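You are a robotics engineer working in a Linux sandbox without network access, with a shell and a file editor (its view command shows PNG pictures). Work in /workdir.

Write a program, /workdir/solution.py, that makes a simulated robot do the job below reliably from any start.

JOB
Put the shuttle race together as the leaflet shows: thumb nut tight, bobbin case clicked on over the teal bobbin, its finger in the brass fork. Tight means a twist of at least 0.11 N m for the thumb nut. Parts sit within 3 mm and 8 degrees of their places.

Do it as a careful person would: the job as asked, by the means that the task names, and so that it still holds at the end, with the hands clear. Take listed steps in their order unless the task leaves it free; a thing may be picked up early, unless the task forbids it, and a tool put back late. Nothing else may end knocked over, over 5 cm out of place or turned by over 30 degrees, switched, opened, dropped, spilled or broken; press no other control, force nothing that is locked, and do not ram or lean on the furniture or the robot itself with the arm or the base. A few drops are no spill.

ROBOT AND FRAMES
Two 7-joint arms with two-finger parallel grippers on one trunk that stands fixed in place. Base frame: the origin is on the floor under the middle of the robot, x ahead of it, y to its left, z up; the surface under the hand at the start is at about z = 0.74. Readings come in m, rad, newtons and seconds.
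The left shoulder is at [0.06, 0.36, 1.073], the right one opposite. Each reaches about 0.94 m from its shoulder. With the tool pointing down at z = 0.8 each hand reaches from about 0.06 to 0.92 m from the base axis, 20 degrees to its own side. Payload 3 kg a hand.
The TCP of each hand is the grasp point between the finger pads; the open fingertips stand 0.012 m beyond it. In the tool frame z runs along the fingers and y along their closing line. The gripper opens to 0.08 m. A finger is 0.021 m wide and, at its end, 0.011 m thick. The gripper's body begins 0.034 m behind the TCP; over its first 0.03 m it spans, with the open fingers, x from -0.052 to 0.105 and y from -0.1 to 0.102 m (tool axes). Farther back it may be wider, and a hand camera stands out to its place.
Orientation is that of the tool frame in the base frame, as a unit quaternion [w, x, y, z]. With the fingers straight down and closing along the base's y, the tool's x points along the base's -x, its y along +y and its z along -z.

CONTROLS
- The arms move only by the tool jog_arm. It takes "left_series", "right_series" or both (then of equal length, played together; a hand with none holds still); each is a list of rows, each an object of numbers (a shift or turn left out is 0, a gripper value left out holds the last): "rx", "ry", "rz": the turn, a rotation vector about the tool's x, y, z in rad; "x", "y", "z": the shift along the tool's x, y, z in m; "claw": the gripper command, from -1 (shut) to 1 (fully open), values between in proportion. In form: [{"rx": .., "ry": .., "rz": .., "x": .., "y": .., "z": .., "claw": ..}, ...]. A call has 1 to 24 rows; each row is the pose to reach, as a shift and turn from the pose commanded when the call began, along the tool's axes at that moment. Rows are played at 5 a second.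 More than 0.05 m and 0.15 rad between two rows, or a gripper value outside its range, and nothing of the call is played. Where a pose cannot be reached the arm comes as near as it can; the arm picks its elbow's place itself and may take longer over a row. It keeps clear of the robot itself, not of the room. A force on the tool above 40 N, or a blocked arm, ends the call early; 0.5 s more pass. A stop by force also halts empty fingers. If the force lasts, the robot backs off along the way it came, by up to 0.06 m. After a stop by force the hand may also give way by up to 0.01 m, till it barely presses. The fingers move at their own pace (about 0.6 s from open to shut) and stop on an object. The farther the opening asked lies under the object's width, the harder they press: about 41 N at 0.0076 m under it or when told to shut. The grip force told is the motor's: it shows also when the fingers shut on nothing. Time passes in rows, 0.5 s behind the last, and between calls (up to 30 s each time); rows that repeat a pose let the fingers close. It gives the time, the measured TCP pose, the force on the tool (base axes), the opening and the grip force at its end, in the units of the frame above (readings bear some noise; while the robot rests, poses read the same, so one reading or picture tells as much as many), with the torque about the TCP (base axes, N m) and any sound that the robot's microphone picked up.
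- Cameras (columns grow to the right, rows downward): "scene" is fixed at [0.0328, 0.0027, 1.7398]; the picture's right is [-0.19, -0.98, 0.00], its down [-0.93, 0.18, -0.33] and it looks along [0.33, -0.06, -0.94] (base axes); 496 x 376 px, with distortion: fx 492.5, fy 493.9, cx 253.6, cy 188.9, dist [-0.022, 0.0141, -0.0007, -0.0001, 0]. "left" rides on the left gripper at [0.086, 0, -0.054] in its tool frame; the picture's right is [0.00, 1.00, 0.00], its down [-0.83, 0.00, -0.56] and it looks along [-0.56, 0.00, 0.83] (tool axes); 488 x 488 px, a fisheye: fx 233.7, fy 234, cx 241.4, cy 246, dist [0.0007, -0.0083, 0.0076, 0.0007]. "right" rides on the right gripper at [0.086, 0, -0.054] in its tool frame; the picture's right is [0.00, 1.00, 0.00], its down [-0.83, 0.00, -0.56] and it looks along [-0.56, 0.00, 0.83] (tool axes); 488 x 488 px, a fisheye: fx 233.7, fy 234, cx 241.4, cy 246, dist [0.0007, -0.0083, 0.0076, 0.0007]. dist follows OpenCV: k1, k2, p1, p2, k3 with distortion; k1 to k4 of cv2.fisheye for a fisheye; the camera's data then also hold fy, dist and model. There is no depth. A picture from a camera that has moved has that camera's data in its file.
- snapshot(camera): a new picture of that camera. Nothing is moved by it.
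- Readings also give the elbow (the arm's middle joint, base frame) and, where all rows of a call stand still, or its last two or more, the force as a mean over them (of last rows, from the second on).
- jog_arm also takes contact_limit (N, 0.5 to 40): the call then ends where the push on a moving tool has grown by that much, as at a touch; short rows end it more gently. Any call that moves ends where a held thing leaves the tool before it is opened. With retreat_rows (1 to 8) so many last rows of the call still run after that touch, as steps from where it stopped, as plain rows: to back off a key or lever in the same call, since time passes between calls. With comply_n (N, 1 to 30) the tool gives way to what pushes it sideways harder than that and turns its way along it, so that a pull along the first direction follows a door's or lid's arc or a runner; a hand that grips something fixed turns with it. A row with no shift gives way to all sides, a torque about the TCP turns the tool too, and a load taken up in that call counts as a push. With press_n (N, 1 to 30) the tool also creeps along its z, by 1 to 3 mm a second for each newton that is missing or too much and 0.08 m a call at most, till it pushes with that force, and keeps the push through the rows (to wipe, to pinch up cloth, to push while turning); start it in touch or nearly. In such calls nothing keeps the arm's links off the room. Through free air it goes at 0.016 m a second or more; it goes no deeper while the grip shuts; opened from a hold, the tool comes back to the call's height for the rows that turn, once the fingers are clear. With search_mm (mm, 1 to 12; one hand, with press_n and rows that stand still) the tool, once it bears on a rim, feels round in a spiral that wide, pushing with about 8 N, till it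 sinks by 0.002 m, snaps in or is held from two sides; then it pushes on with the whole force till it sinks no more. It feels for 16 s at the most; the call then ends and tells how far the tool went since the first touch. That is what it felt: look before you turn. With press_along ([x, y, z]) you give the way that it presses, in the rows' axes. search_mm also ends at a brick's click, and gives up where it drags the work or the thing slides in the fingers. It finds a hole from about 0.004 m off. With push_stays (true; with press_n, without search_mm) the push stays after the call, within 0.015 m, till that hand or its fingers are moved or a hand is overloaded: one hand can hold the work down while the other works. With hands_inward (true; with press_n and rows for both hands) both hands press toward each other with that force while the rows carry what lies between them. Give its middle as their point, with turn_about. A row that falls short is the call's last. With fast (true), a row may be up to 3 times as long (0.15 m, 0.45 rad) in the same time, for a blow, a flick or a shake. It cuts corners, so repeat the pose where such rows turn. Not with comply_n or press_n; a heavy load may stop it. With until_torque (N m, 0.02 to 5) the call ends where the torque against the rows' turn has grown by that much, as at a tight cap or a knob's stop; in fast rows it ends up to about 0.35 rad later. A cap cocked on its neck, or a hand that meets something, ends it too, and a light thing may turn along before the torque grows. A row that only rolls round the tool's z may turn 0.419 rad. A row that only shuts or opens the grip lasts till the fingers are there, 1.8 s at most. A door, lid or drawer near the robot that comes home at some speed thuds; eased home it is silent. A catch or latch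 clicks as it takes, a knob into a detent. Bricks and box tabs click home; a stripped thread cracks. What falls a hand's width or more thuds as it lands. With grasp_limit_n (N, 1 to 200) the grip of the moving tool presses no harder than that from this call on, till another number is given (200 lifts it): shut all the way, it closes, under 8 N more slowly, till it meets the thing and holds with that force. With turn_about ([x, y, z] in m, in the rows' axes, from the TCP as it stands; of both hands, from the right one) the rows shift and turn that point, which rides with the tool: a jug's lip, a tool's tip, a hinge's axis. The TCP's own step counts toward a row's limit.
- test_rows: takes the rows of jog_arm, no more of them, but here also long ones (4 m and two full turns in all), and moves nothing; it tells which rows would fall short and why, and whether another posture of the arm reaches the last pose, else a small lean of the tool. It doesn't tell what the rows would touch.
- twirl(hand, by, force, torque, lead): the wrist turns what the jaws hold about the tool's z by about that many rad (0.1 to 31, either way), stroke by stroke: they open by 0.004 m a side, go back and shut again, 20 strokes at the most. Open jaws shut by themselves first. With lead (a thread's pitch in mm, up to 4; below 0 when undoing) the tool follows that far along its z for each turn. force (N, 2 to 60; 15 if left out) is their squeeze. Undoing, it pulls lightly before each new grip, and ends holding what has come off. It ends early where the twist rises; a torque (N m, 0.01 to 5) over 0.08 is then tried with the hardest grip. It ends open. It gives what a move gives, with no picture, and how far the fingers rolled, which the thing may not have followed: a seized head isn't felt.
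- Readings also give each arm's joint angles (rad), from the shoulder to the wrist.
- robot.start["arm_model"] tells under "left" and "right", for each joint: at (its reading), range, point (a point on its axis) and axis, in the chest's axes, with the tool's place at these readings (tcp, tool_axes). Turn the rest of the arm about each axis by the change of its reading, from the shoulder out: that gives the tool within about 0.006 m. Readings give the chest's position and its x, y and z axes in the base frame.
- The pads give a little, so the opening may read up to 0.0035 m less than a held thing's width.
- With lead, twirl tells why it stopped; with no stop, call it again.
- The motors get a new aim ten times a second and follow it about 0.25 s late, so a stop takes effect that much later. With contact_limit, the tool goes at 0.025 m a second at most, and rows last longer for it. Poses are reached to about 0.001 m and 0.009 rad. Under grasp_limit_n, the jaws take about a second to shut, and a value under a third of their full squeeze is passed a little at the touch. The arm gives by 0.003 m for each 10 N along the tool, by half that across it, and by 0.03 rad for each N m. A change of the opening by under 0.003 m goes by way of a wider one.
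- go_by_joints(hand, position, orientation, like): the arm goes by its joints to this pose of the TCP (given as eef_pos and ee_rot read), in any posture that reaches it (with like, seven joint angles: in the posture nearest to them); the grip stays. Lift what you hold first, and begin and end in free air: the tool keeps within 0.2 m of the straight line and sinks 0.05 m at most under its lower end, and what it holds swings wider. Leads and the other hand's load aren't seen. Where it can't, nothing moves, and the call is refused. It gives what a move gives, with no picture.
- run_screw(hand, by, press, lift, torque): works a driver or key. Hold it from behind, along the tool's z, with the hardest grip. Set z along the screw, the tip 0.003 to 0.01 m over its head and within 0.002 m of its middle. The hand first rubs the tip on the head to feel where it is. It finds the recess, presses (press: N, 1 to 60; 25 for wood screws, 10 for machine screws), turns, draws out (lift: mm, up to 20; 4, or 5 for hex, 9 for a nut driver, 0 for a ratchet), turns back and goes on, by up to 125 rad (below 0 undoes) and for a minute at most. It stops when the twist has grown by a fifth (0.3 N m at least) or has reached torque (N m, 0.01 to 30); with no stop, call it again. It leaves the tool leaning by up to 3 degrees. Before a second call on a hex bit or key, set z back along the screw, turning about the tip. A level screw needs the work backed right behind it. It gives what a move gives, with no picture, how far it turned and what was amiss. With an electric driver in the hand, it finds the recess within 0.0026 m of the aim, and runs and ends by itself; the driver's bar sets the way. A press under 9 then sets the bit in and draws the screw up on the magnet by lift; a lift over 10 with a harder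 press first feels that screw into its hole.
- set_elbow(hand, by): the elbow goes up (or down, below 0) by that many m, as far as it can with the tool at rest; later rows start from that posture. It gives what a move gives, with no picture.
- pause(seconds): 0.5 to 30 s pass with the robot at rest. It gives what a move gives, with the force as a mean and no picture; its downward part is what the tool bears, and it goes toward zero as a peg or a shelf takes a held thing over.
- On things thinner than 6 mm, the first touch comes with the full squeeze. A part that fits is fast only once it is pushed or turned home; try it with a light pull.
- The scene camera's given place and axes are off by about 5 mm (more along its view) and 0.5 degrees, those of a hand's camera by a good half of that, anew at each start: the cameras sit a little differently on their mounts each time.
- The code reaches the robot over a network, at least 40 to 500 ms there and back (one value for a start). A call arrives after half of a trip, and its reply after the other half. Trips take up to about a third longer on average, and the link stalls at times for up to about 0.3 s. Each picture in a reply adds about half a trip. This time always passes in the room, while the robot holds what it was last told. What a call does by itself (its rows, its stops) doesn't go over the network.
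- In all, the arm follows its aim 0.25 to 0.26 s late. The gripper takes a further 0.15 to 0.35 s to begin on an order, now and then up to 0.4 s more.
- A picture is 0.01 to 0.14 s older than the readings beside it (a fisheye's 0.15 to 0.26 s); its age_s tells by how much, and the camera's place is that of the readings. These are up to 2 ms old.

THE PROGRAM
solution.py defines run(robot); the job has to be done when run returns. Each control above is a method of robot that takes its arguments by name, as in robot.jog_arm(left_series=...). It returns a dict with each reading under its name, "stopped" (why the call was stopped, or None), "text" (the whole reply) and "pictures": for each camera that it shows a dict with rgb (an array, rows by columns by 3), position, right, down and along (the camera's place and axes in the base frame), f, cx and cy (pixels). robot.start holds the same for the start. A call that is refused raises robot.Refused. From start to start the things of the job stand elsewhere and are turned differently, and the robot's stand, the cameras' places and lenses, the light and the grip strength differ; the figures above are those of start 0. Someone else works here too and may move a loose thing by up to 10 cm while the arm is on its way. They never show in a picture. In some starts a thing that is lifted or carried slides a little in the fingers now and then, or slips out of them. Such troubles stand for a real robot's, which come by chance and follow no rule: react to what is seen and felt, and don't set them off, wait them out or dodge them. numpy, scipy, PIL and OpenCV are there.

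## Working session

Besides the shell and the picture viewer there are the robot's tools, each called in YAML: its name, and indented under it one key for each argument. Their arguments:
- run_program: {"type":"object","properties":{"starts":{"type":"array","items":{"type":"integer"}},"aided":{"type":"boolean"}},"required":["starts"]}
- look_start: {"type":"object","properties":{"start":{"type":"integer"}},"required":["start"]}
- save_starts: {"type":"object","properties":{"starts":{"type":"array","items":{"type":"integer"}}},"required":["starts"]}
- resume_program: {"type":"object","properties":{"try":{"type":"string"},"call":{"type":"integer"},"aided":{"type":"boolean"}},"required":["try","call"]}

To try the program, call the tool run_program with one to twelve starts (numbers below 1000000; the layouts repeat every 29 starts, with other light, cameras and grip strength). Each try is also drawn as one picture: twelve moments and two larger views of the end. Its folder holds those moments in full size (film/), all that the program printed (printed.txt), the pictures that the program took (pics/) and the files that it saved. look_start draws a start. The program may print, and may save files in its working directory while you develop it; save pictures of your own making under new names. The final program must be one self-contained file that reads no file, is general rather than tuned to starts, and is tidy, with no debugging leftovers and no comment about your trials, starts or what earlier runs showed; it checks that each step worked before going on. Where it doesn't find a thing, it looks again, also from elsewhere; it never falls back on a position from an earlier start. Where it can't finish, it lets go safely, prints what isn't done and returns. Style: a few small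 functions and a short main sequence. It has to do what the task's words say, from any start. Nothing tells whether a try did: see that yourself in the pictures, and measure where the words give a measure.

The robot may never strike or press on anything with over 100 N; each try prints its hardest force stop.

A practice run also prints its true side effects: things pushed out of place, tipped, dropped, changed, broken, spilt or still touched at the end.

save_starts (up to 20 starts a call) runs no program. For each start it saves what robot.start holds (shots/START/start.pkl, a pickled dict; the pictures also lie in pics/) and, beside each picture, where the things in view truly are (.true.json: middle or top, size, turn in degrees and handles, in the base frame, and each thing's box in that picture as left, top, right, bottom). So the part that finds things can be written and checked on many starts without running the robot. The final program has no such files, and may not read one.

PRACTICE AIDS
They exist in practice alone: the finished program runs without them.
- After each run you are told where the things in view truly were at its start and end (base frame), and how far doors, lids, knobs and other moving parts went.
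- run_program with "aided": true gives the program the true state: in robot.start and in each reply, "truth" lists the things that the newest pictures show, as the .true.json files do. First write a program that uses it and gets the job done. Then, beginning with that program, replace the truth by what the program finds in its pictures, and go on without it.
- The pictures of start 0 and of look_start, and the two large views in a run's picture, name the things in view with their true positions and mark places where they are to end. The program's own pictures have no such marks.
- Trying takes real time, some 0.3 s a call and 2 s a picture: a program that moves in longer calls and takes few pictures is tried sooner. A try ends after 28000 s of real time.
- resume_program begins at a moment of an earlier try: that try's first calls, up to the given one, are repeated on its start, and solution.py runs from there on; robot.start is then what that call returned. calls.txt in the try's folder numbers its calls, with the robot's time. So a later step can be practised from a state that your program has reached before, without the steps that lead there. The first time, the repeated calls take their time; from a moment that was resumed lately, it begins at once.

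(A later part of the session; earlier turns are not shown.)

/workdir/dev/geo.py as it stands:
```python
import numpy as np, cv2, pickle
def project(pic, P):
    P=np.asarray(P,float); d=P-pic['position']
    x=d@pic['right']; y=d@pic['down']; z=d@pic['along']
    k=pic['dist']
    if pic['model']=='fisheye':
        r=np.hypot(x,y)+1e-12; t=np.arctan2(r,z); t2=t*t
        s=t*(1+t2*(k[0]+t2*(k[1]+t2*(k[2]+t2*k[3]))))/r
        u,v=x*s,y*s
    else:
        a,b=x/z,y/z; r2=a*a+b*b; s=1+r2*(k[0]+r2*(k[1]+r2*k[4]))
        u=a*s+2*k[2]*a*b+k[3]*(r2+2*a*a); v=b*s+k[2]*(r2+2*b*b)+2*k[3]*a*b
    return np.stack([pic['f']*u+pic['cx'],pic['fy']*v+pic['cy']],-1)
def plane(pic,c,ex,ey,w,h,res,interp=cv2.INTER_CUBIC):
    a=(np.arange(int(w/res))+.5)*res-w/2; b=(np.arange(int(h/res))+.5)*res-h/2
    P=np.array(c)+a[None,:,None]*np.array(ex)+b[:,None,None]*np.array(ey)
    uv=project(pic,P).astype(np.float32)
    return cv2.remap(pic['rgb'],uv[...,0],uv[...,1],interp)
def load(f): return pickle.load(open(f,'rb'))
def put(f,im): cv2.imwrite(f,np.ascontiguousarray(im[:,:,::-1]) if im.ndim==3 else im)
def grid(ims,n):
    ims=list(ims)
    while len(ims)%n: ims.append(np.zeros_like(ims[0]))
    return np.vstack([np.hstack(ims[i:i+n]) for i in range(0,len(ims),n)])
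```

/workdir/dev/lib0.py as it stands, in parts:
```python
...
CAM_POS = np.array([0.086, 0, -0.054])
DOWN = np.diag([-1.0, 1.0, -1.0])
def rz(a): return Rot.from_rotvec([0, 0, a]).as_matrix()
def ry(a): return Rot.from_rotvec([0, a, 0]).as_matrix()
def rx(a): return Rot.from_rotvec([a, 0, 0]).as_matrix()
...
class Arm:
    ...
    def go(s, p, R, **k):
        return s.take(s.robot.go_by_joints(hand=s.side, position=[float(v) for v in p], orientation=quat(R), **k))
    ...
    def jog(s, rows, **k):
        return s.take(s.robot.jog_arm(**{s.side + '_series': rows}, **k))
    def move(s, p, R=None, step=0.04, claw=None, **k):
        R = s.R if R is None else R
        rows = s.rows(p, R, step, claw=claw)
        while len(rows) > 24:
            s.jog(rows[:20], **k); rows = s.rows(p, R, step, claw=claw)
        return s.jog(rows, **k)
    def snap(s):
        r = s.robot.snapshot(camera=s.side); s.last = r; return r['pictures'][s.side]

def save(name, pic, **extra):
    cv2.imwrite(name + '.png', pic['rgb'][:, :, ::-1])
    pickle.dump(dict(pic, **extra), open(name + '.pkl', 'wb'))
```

View /workdir/view/leafA.png

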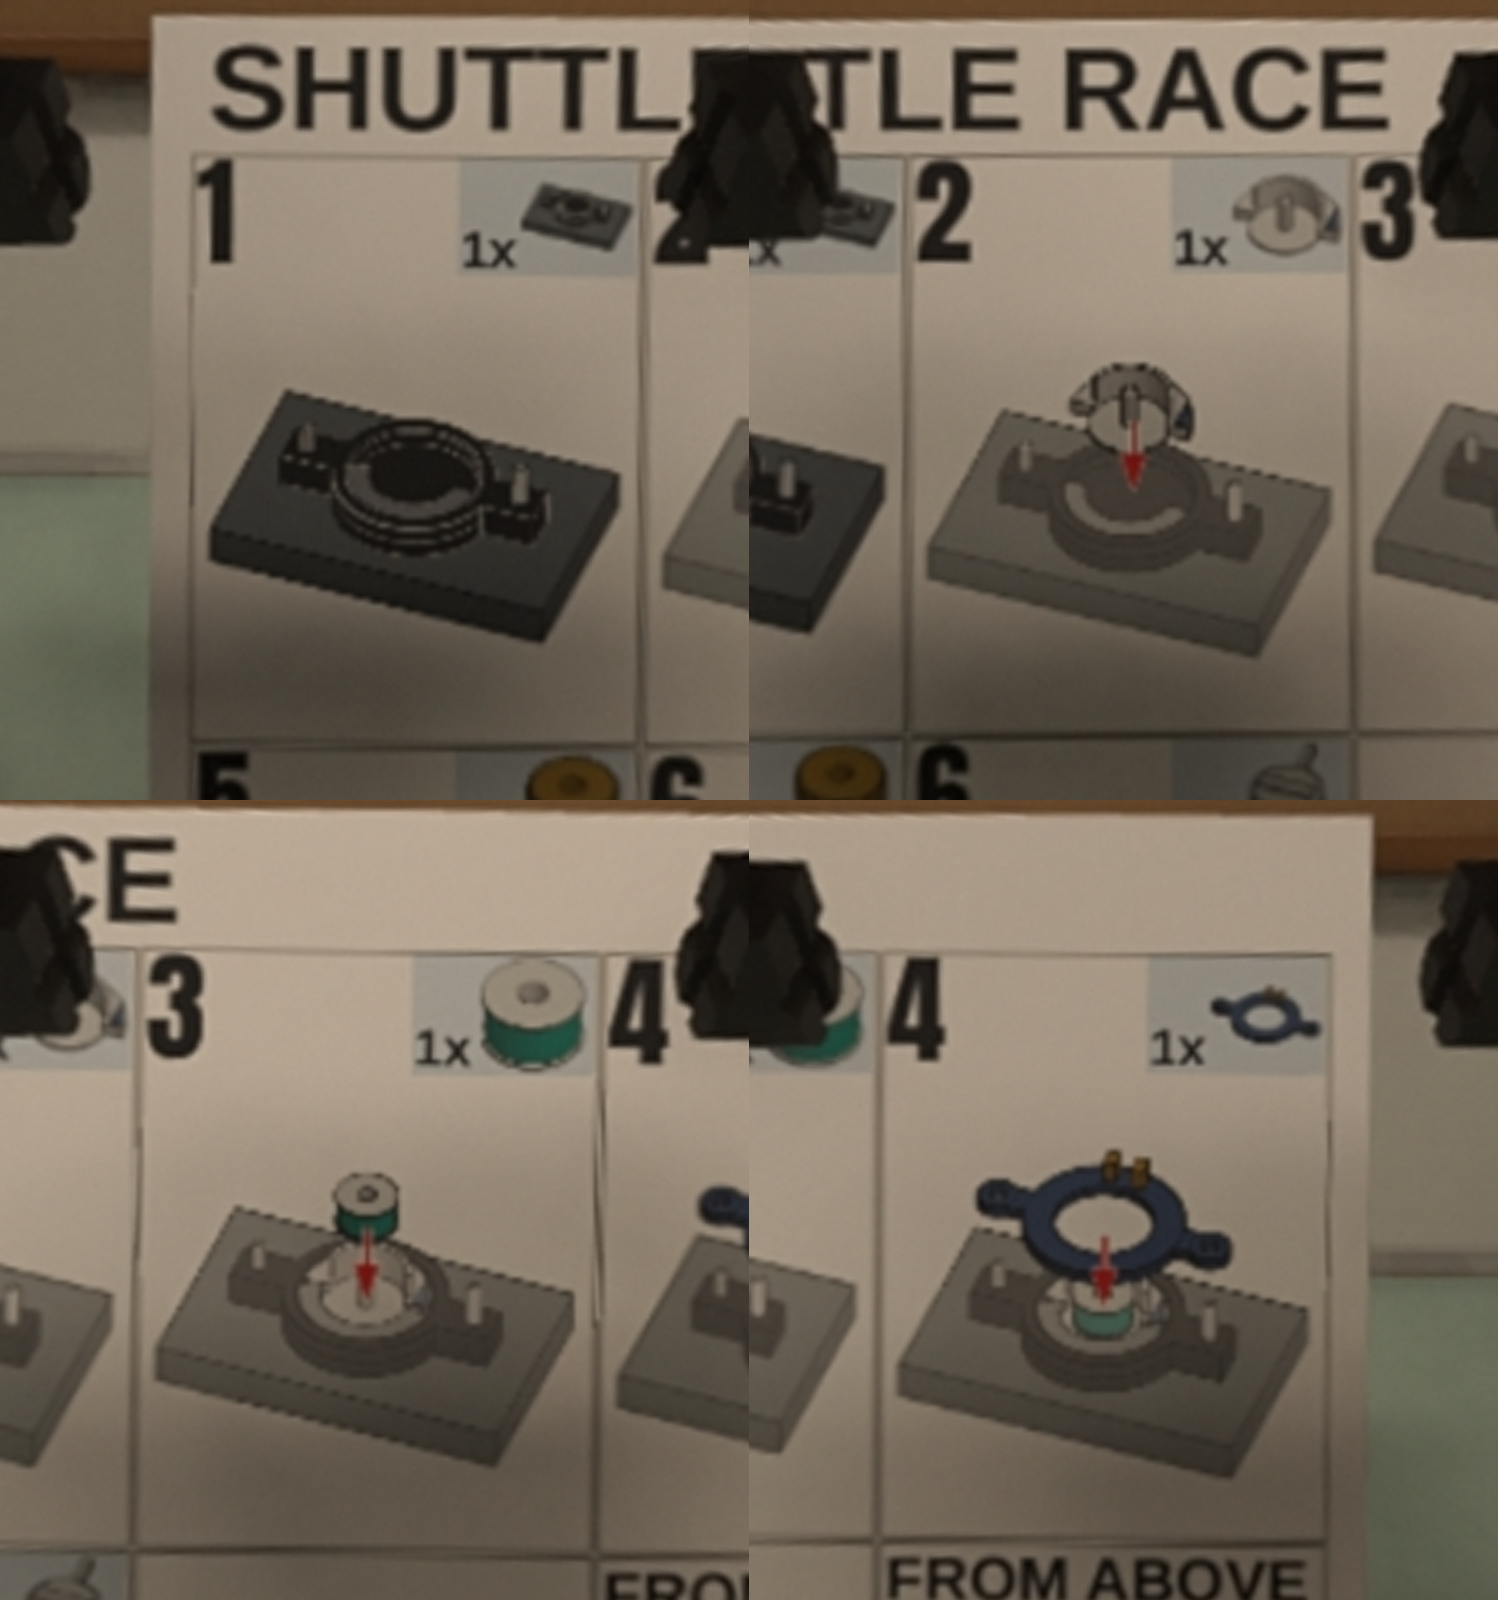

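View /workdir/view/leafB.png

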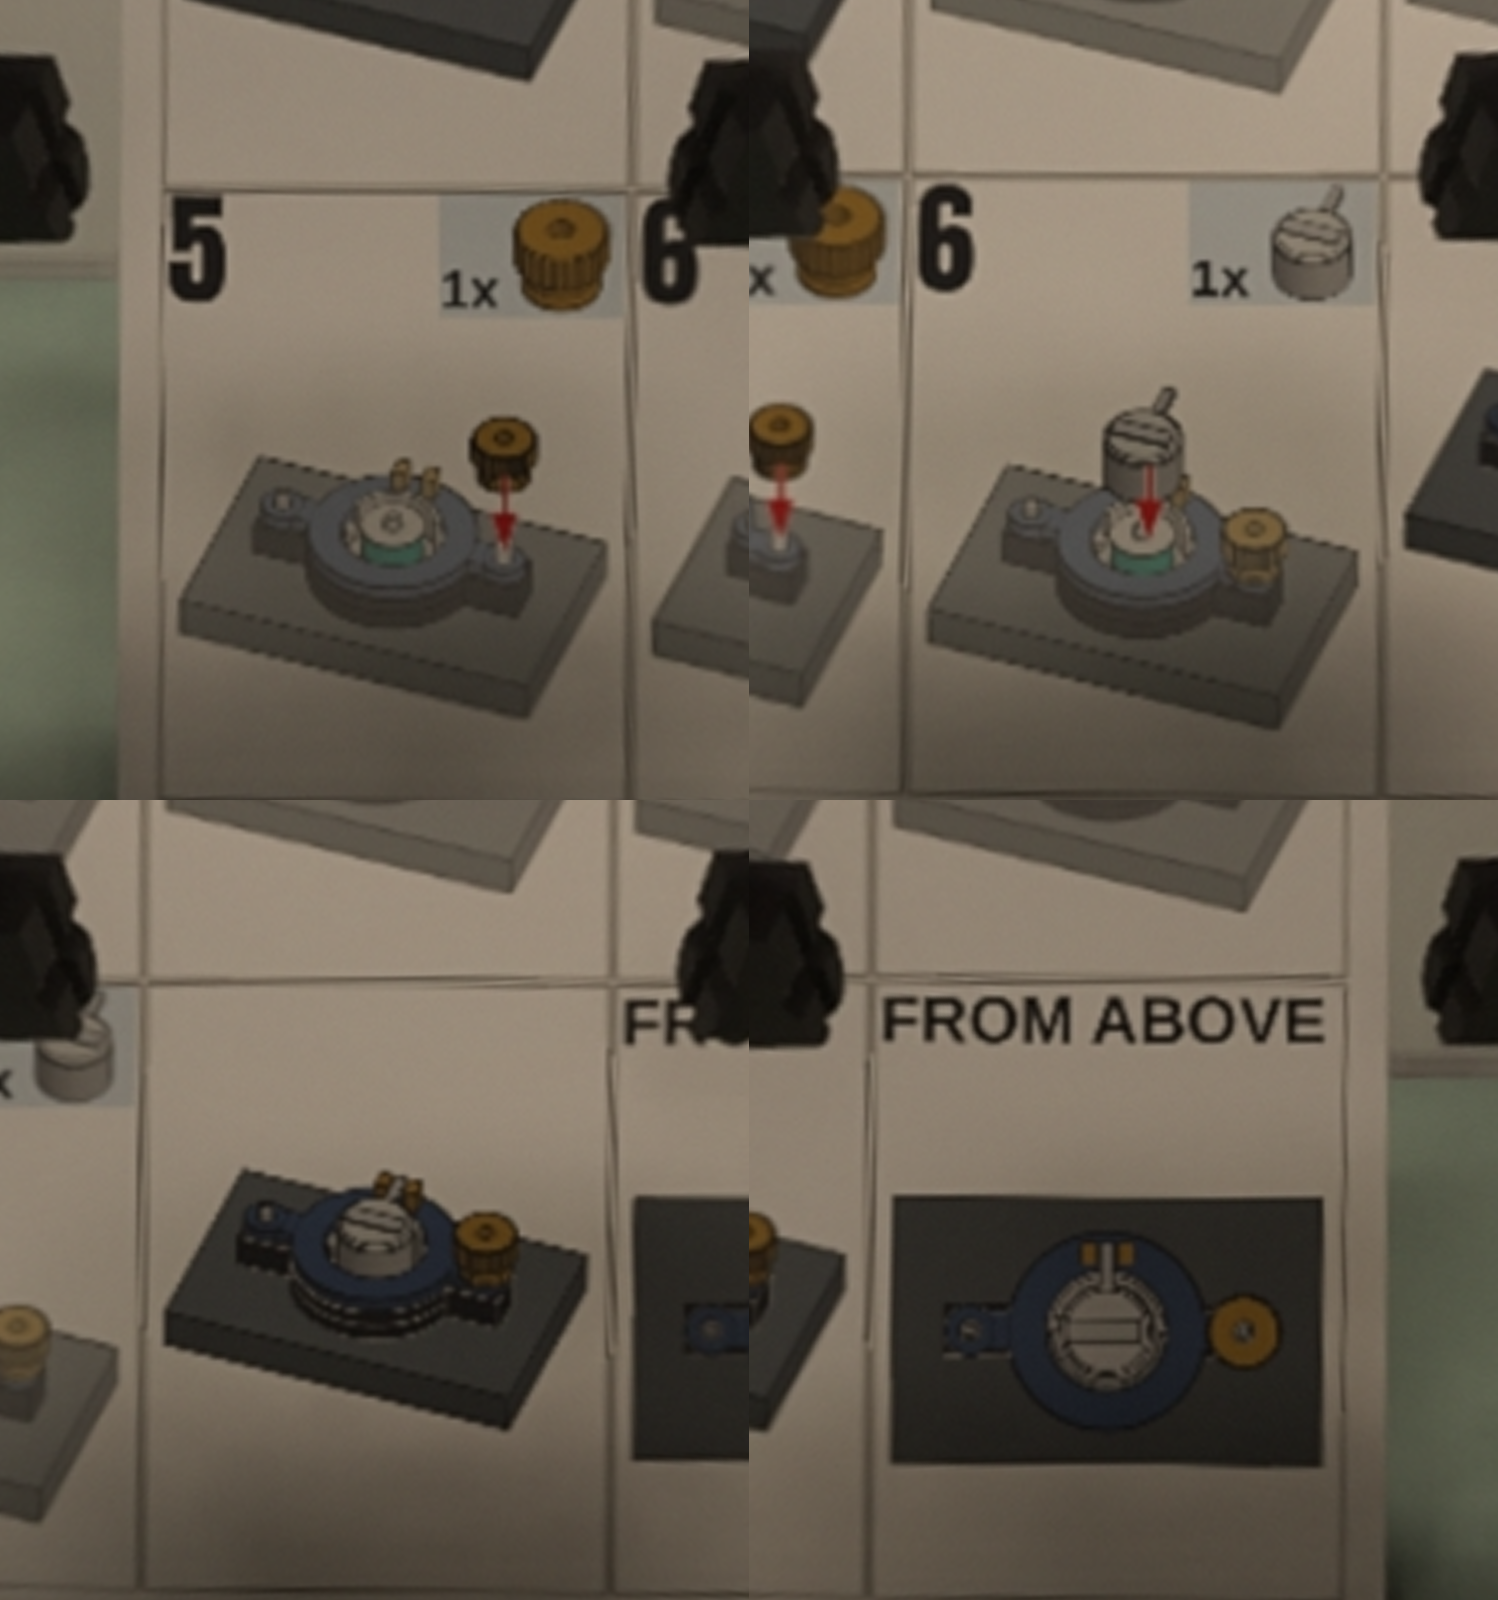

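```bash
cd /workdir; pip list 2>/dev/null | head -50
cat dev/lib0.py > solution.py; cat >> solution.py <<'E'

def run(robot):
    T = {t['name']: t for t in robot.start['truth']}
    A = Arm(robot, 'right'); L = Arm(robot, 'left')
    L.move([0.4, 0.5, 1.05])
    A.move([0.45, -0.1, 0.95])
    for name in ['shuttle race', 'shuttle hook', 'race ring', 'bobbin case', 'thumb nut', 'teal bobbin']:
        c = np.array(T[name]['centre']); k = 0
        top = T[name]['foot_top_z'][1]
        for yaw in [-120, -60, 0, 60, 120]:
            R = rz(np.radians(yaw)) @ DOWN
            f = rz(np.radians(yaw)) @ [1, 0, 0]
            for back, h in [(0.0, 0.125 if 'race' in name and 'shuttle' in name else 0.115), (0.07, 0.115)]:
                cam = np.r_[c[:2], 0.74 + h] - back * f
                p = cam - R @ CAM_POS
                if p[0] > 0.62: continue
                r = A.move(p, R); robot.pause(seconds=0.5)
                print(name, yaw, r['time_s'], r['stopped'], A.p - p, r["right joints allow a turn about the tool's z of"])
                save(f'{name.split()[1]}{k}', A.snap(), tcp=A.p, R=A.R, truth=T); k += 1
        A.move(A.p + [0, 0, 0.05], DOWN)
E
```

```text
(no output)
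```

run_program:
  starts: [22]
  aided: true

```text
start 22: the program ran to its end; ended at 260 s after 188 calls; force stops 0; side effects: none; picture: runs/006_start22/film.png
truly, at the start (base frame, m): shuttle race middle [0.482, 0.139, 0.761], turned 85.0 degrees; shuttle hook middle [0.345, -0.084, 0.749], turned 95.0 degrees; teal bobbin middle [0.344, -0.183, 0.746], turned 138.0 degrees; race ring middle [0.359, 0.007, 0.746], turned 150.0 degrees; thumb nut middle [0.526, -0.122, 0.754], turned -47.0 degrees; bobbin case middle [0.488, -0.056, 0.755], turned -43.0 degrees; leaflet middle [0.716, 0.062, 0.873], turned -90.0 degrees; shuttle parts tray middle [0.486, -0.14, 0.747], turned -87.0 degrees; yellow t-shirt middle [0.706, 0.45, 0.777]; green long-sleeved top middle [0.703, -0.353, 0.769]
truly, at the end (base frame, m): shuttle race middle [0.482, 0.139, 0.761], turned 85.0 degrees; shuttle hook middle [0.345, -0.084, 0.749], turned 95.0 degrees; teal bobbin middle [0.344, -0.183, 0.746], turned 138.0 degrees; race ring middle [0.359, 0.007, 0.746], turned 150.0 degrees; thumb nut middle [0.526, -0.122, 0.754], turned -47.0 degrees; bobbin case middle [0.488, -0.056, 0.755], turned -43.0 degrees; shuttle parts tray middle [0.486, -0.14, 0.747], turned -87.0 degrees; yellow t-shirt middle [0.706, 0.45, 0.777]; green long-sleeved top middle [0.703, -0.353, 0.769]; leaflet middle [0.716, 0.062, 0.873], turned -90.0 degrees
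00024359  0.0002    ] [4.014, -1.571]
bobbin case -120 137.4 None [ 2.00000000e-04 -2.18152745e-05  5.00000000e-04] [0.349, -5.236]
bobbin case -120 140.4 None [-5.55111512e-17  5.64064606e-05  3.00000000e-04] [0.175, -5.411]
bobbin case -60 144.7 None [-0.0002      0.00047818 -0.0005    ] [1.396, -4.189]
bobbin case -60 147.8 None [-0.0003     -0.00124359 -0.0005    ] [1.222, -4.363]
bobbin case 0 151.9 None [ 4.e-04  7.e-04 -1.e-04] [2.269, -3.491]
bobbin case 0 155.0 None [-0.0003 -0.0002  0.001 ] [2.269, -3.316]
bobbin case 60 159.3 None [-1.00000000e-04  4.21815275e-04 -1.70000000e-03] [3.142, -3.84]
bobbin case 60 162.5 None [ 0.0003     -0.00035641 -0.0007    ] [3.142, -2.443]
bobbin case 120 166.9 None [5.00000000e-04 2.18152745e-05 7.00000000e-04] [4.189, -2.967]
bobbin case 120 169.9 None [-0.0005      0.00054359 -0.0004    ] [4.189, -1.396]
thumb nut -120 179.5 None [ 0.0003     -0.00022182 -0.001     ] [0.349, -5.236]
thumb nut -120 182.6 None [ 0.0007      0.00045641 -0.0006    ] [0.349, -5.236]
thumb nut -60 186.8 None [-0.0014      0.00037818  0.0004    ] [1.396, -4.189]
thumb nut -60 189.9 None [-0.0009      0.00015641  0.0004    ] [1.396, -4.189]
thumb nut 0 194.1 None [ 0.0017  0.0008 -0.0003] [2.269, -3.316]
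thumb nut 0 197.2 None [ 0.0002 -0.0001 -0.0007] [2.269, -3.316]
thumb nut 60 201.4 None [-0.0008     -0.00097818 -0.0003    ] [3.316, -2.443]
thumb nut 60 204.5 None [ 0.0007      0.00174359 -0.0004    ] [3.316, -2.269]
thumb nut 120 208.9 None [ 1.00000000e-04 -9.78184725e-04  7.00000000e-04] [4.363, -1.396]
thumb nut 120 212.0 None [ 0.0007     -0.00175641 -0.0009    ] [4.363, -1.222]
teal bobbin -120 221.4 None [ 1.00000000e-04 -1.22181527e-03 -1.00000000e-04] [0.524, -5.236]
teal bobbin -120 224.5 None [ 1.00000000e-03 -4.35935394e-05  8.00000000e-04] [0.349, -3.84]
teal bobbin -60 228.8 None [-1.50000000e-03  2.78184725e-04 -1.00000000e-04] [1.571, -4.014]
teal bobbin -60 231.8 None [ 9.00000000e-04 -3.43593539e-04  1.11022302e-16] [1.396, -3.665]
teal bobbin 0 236.2 None [-0.0004  0.0006 -0.0002] [2.443, -3.142]
teal bobbin 0 239.3 None [-6.00000000e-04 -8.00000000e-04  1.11022302e-16] [2.443, -3.142]
teal bobbin 60 243.6 None [0.0003     0.00152182 0.0001    ] [3.316, -2.269]
teal bobbin 60 246.6 None [-0.0012      0.00044359 -0.0005    ] [3.491, -2.094]
teal bobbin 120 250.8 None [ 0.0008     -0.00087818  0.0005    ] [4.189, -0.524]
teal bobbin 120 253.9 None [-1.00000000e-04 -3.56406461e-04 -9.00000000e-04] [4.538, -1.047]
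```

```bash
cd /workdir; cat >> dev/geo.py <<'E'
def aim(pic,c,half,n=400,interp=cv2.INTER_CUBIC):
    """virtual pinhole view toward c; half = half width in m at c"""
    c=np.array(c,float); a=c-pic['position']; a/=np.linalg.norm(a)
    ex=-pic['right']-(-pic['right']@a)*a; ex/=np.linalg.norm(ex); ey=np.cross(a,ex)
    return plane(pic,c,ex,ey,2*half,2*half,2*half/n*0.99999,interp)
def gam(im,g=0.7): return (255*(im/255.)**g).astype(np.uint8)
E
cat > dev/parts.py <<'E'
import sys,glob; sys.path.insert(0,'dev')
from geo import *
for key,name,half in [('race','shuttle race',0.055),('hook','shuttle hook',0.028),('ring','race ring',0.052),('case','bobbin case',0.028),('nut','thumb nut',0.02),('bobbin','teal bobbin',0.02)]:
    ims=[]
    for k in range(10):
        try: p=load(f'runs/006_start22/{key}{k}.pkl')
        except: continue
        ims.append(gam(aim(p,p['truth'][name]['centre'],half,380)))
    put(f'view/{key}.png',grid(ims[0::2]+ims[1::2],5))
E
python3 dev/parts.py
```

```text
(no output)
```

View /workdir/view/race.png

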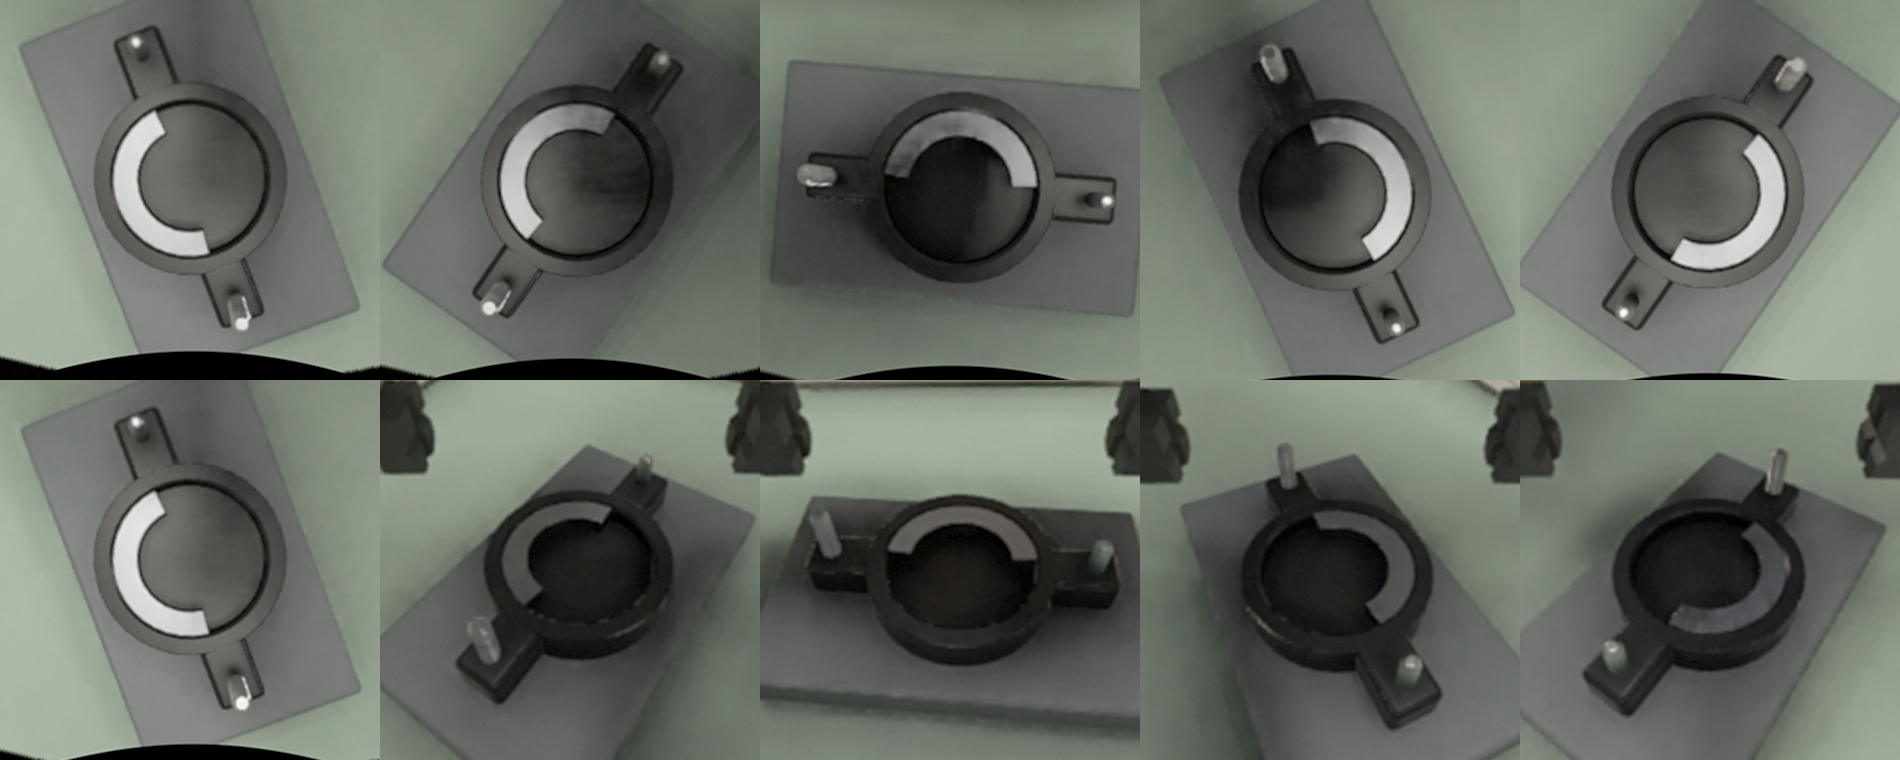

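View /workdir/view/hook.png

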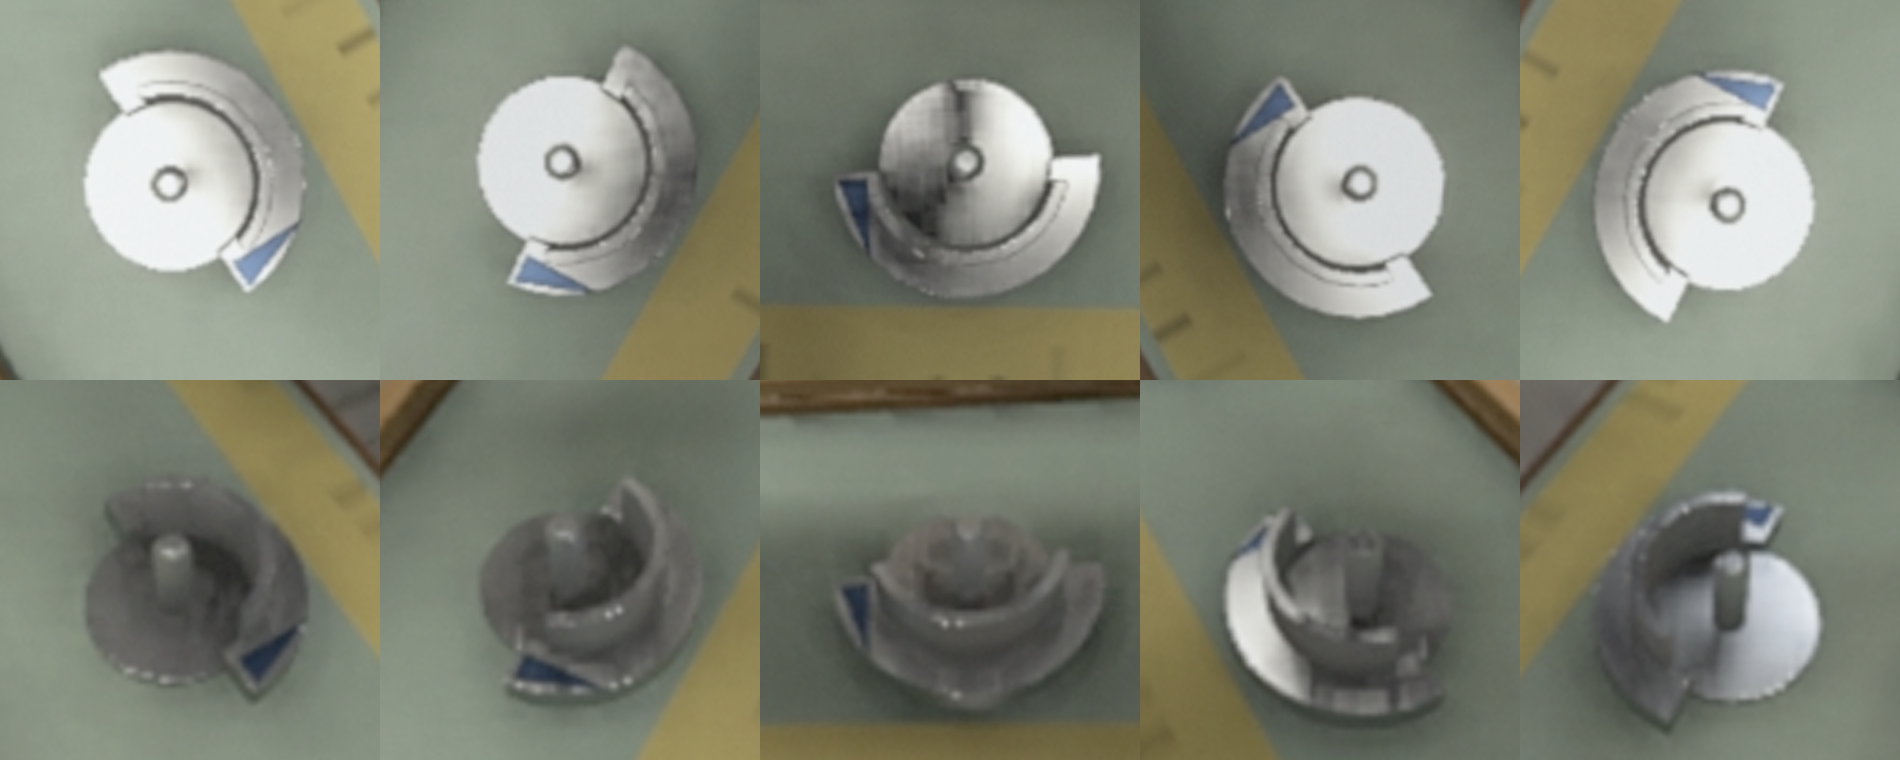

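View /workdir/view/ring.png

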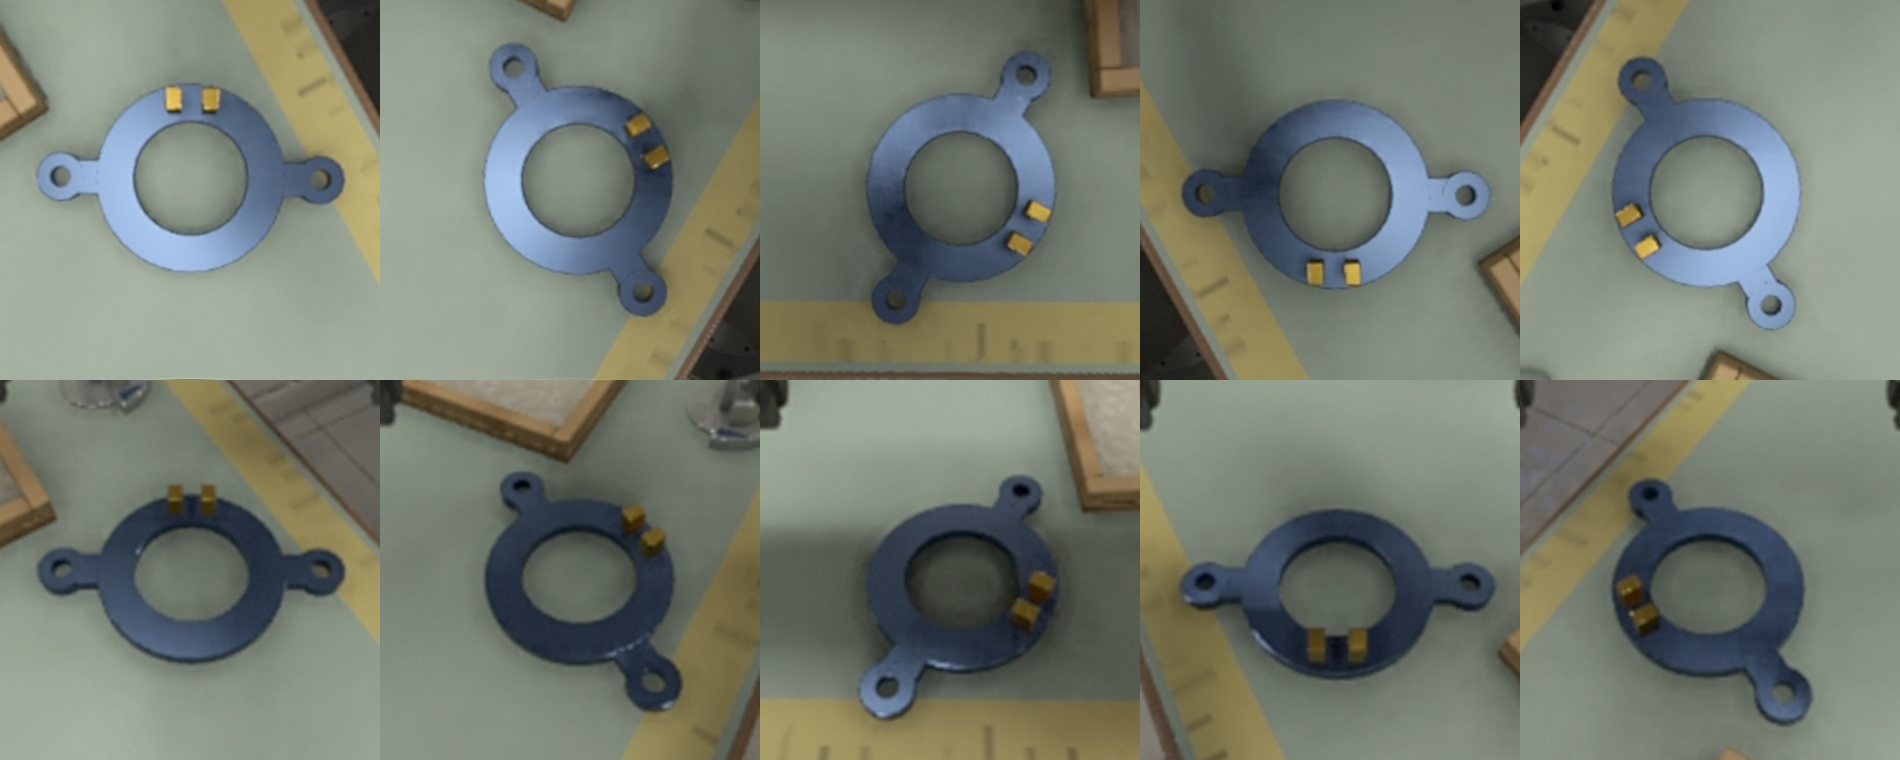

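View /workdir/view/case.png

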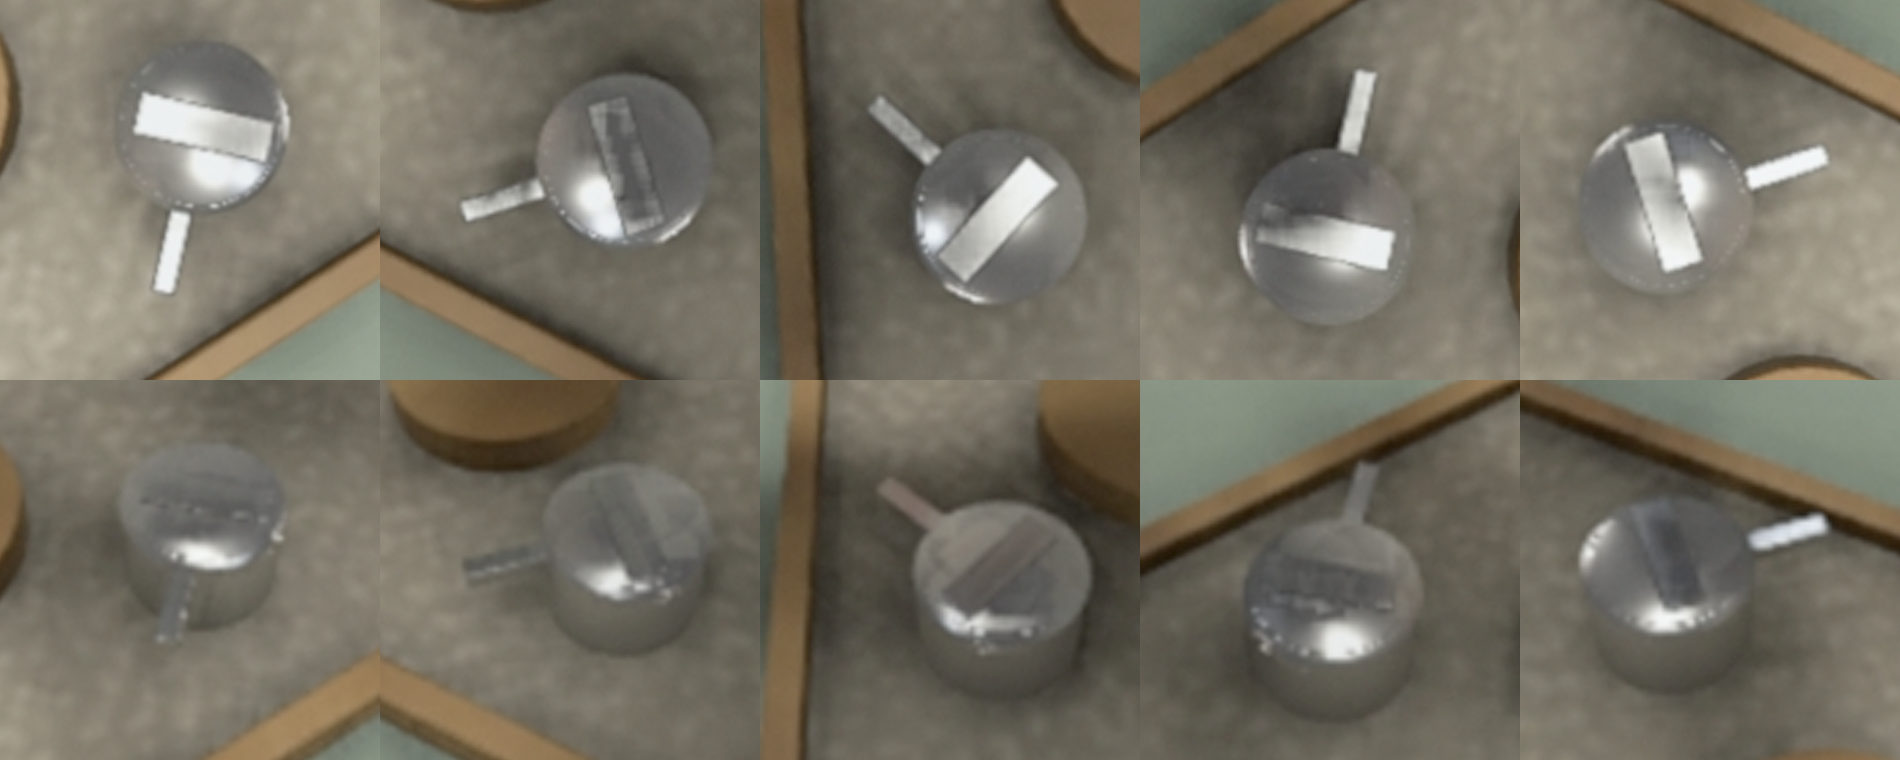

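```bash
cd /workdir; python3 - <<'E'
import cv2,numpy as np
a=cv2.imread('view/nut.png');b=cv2.imread('view/bobbin.png')
im=cv2.resize(np.vstack([a,b]),None,fx=0.6,fy=0.6,interpolation=cv2.INTER_AREA)
raw=np.vstack([cv2.imread('runs/006_start22/hook4.png'),cv2.imread('runs/006_start22/hook5.png')])
im=np.vstack([im,np.zeros((raw.shape[0]-im.shape[0],im.shape[1],3),np.uint8)])
cv2.imwrite('view/a.png',np.hstack([im,raw]))
E
python3 -c "import torch" ; python3 -c "import numba"; python3 -c "import sklearn"; python3 -c "import matplotlib"; python3 -c "import mujoco"; which gcc
```

```text
Traceback (most recent call last):
  File "<string>", line 1, in <module>
    import torch
ModuleNotFoundError: No module named 'torch'
Traceback (most recent call last):
  File "<string>", line 1, in <module>
    import numba
ModuleNotFoundError: No module named 'numba'
Traceback (most recent call last):
  File "<string>", line 1, in <module>
    import sklearn
ModuleNotFoundError: No module named 'sklearn'
Traceback (most recent call last):
  File "<string>", line 1, in <module>
    import matplotlib
ModuleNotFoundError: No module named 'matplotlib'
which: no gcc in (/usr/local/sbin:/usr/local/bin:/usr/sbin:/usr/bin:/sbin:/bin)
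```

View /workdir/view/a.png

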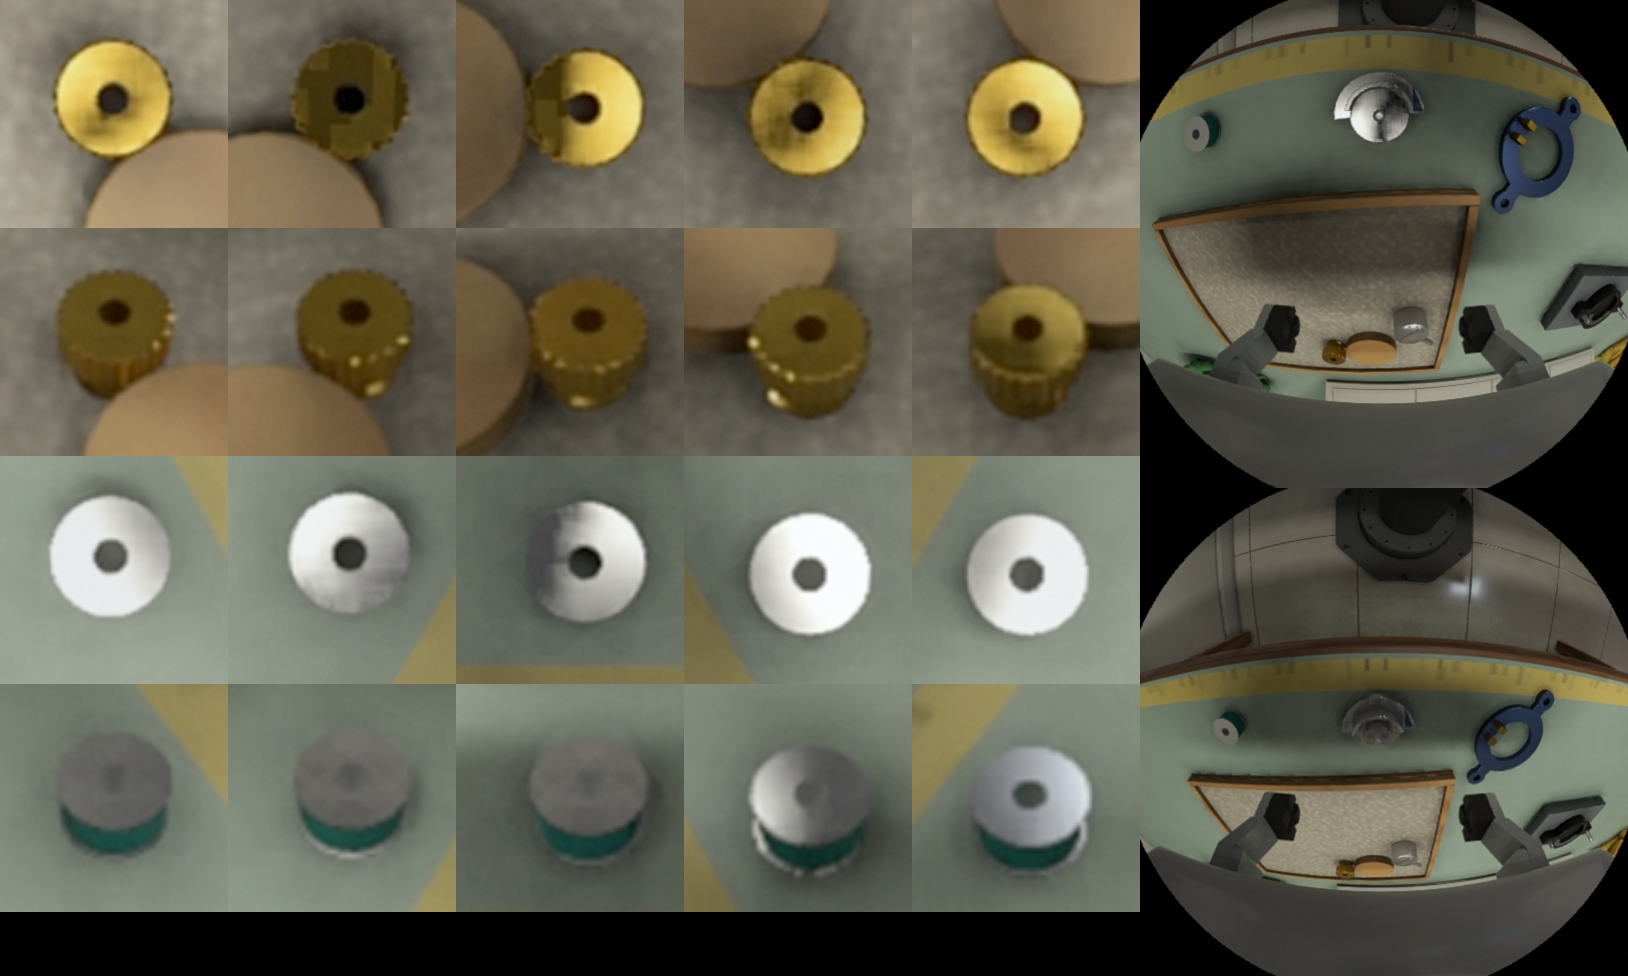

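```bash
cd /workdir; cat dev/lib0.py > solution.py; cat >> solution.py <<'E'

def run(robot):
    T = {t['name']: t for t in robot.start['truth']}
    A = Arm(robot, 'right'); L = Arm(robot, 'left')
    L.move([0.4, 0.5, 1.05])
    A.move([0.45, -0.1, 0.95])
    for name, yaws in [('shuttle race', [-75, 105]), ('shuttle hook', [-90, 90, 140]), ('race ring', [-90, 90]), ('bobbin case', [-90, -40, 140]), ('thumb nut', [-90, 150]), ('teal bobbin', [90, 130])]:
        c = np.array(T[name]['centre']); k = 0
        race = name == 'shuttle race'
        for yaw in yaws:
            R = rz(np.radians(yaw)) @ ry(np.radians(33)) @ DOWN
            f = rz(np.radians(yaw)) @ [1, 0, 0]
            cam = np.r_[c[:2], 0.74 + (0.062 if race else 0.046)] - (0.075 if race else 0.055) * f
            p = cam - R @ CAM_POS
            try:
                A.go(p + [0, 0, 0.09], R)
            except robot.Refused as e:
                print('refused', name, yaw, e); continue
            r = A.move(p, R, contact_limit=3); robot.pause(seconds=0.5)
            print(name, yaw, r['time_s'], r['stopped'], A.p - p)
            save(f'{name.split()[1]}{k}', A.snap(), tcp=A.p, R=A.R, truth=T); k += 1
            A.move(A.p + [0, 0, 0.09])
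    A.go([0.35, -0.25, 1.0], DOWN)
    for k, (roll, claw) in enumerate([(0, -0.5), (90, -0.5), (45, 0.5)]):
        RL = rx(np.radians(-90)) @ rz(np.radians(roll + 90)) @ DOWN
        try:
            L.go([0.4, 0.0, 0.87], RL)
        except robot.Refused as e:
            print('refused', roll, e); continue
        L.jog([{'claw': claw}] * 4)
        R = rz(np.radians(-90)) @ DOWN
        A.go(np.array([0.4, 0.0, 0.94]) - R @ CAM_POS, R)
        robot.pause(seconds=0.5)
        save(f'finger{k}', A.snap(), tcp=L.p, R=L.R, w=L.w)
        save(f'own{k}', L.snap(), tcp=L.p, R=L.R, w=L.w)
        A.move([0.4, -0.3, 1.0])
E
```

```text
(no output)
```

run_program:
  starts: [8]
  aided: true

```text
start 8: the program ran to its end; ended at 180 s after 94 calls; force stops 3, the hardest at 40 N; side effects: none; picture: runs/007_start8/film.png
truly, at the start (base frame, m): shuttle race middle [0.479, 0.08, 0.761], turned 104.0 degrees; shuttle hook middle [0.543, -0.03, 0.749], turned -175.0 degrees; teal bobbin middle [0.369, 0.131, 0.746], turned -142.0 degrees; race ring middle [0.308, -0.036, 0.746], turned 100.0 degrees; thumb nut middle [0.48, -0.366, 0.748], turned 73.0 degrees; bobbin case middle [0.29, -0.272, 0.749], turned 49.0 degrees; shuttle parts tray middle [0.425, -0.21, 0.747], turned -90.0 degrees; green long-sleeved top middle [0.653, -0.453, 0.769]; leaflet middle [0.709, -0.073, 0.873], turned -91.0 degrees; yellow t-shirt middle [0.656, 0.349, 0.777]
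truly, at the end (base frame, m): shuttle race middle [0.479, 0.08, 0.761], turned 104.0 degrees; shuttle hook middle [0.543, -0.03, 0.749], turned -175.0 degrees; teal bobbin middle [0.369, 0.131, 0.746], turned -142.0 degrees; race ring middle [0.308, -0.036, 0.746], turned 100.0 degrees; thumb nut middle [0.48, -0.366, 0.748], turned 73.0 degrees; bobbin case middle [0.29, -0.272, 0.749], turned 49.0 degrees; shuttle parts tray middle [0.425, -0.21, 0.747], turned -90.0 degrees; leaflet middle [0.713, -0.074, 0.873], turned -91.0 degrees; green long-sleeved top middle [0.653, -0.453, 0.769]
41516 0.08882717]
shuttle hook 90 37.3 stopped in row 1 (right hand): the force on the tool changed by as much as was asked; the commanded pose now lies on the row's line, as far along as the tool got [0.0003     0.00048484 0.08442717]
shuttle hook 140 45.2 stopped in row 2 (right hand): the force on the tool changed by as much as was asked; the commanded pose now lies on the row's line, as far along as the tool got [0.00048927 0.00039654 0.06192717]
race ring -90 56.6 stopped in row 2 (right hand): the force on the tool changed by as much as was asked; the commanded pose now lies on the row's line, as far along as the tool got [ 1.00000000e-04 -1.84839048e-04  6.20271677e-02]
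race ring 90 65.8 stopped in row 2 (right hand): the force on the tool changed by as much as was asked; the commanded pose now lies on the row's line, as far along as the tool got [1.00000000e-04 5.84839048e-04 6.22271677e-02]
bobbin case -90 75.0 stopped in row 1 (right hand): the force on the tool changed by as much as was asked; the commanded pose now lies on the row's line, as far along as the tool got [ 0.0008     -0.00028484  0.07262717]
bobbin case -40 84.7 stopped in row 1 (right hand): the force on the tool changed by as much as was asked; the commanded pose now lies on the row's line, as far along as the tool got [ 0.00581073 -0.00979654  0.07052717]
bobbin case 140 94.5 stopped in row 1 (right hand): the force on the tool changed by as much as was asked; the commanded pose now lies on the row's line, as far along as the tool got [8.92673130e-05 2.96542327e-04 7.22271677e-02]
thumb nut -90 106.5 stopped in row 2 (right hand): the force on the tool passed its limit at 40 N (the readings are from after the stop); the commanded pose is now the measured one [-1.00000000e-04  4.15160952e-04  6.20271677e-02]
thumb nut 150 117.9 stopped in row 1 (right hand): the force on the tool changed by as much as was asked; the commanded pose now lies on the row's line, as far along as the tool got [-4.38982697e-04 -5.75804762e-05  6.59271677e-02]
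teal bobbin 90 127.0 stopped in row 2 (right hand): the force on the tool changed by as much as was asked; the commanded pose now lies on the row's line, as far along as the tool got [-0.0002     -0.00061516  0.06322717]
teal bobbin 130 135.0 stopped in row 2 (right hand): the force on the tool changed by as much as was asked; the commanded pose now lies on the row's line, as far along as the tool got [2.03457673e-04 1.07326870e-05 6.19271677e-02]
```

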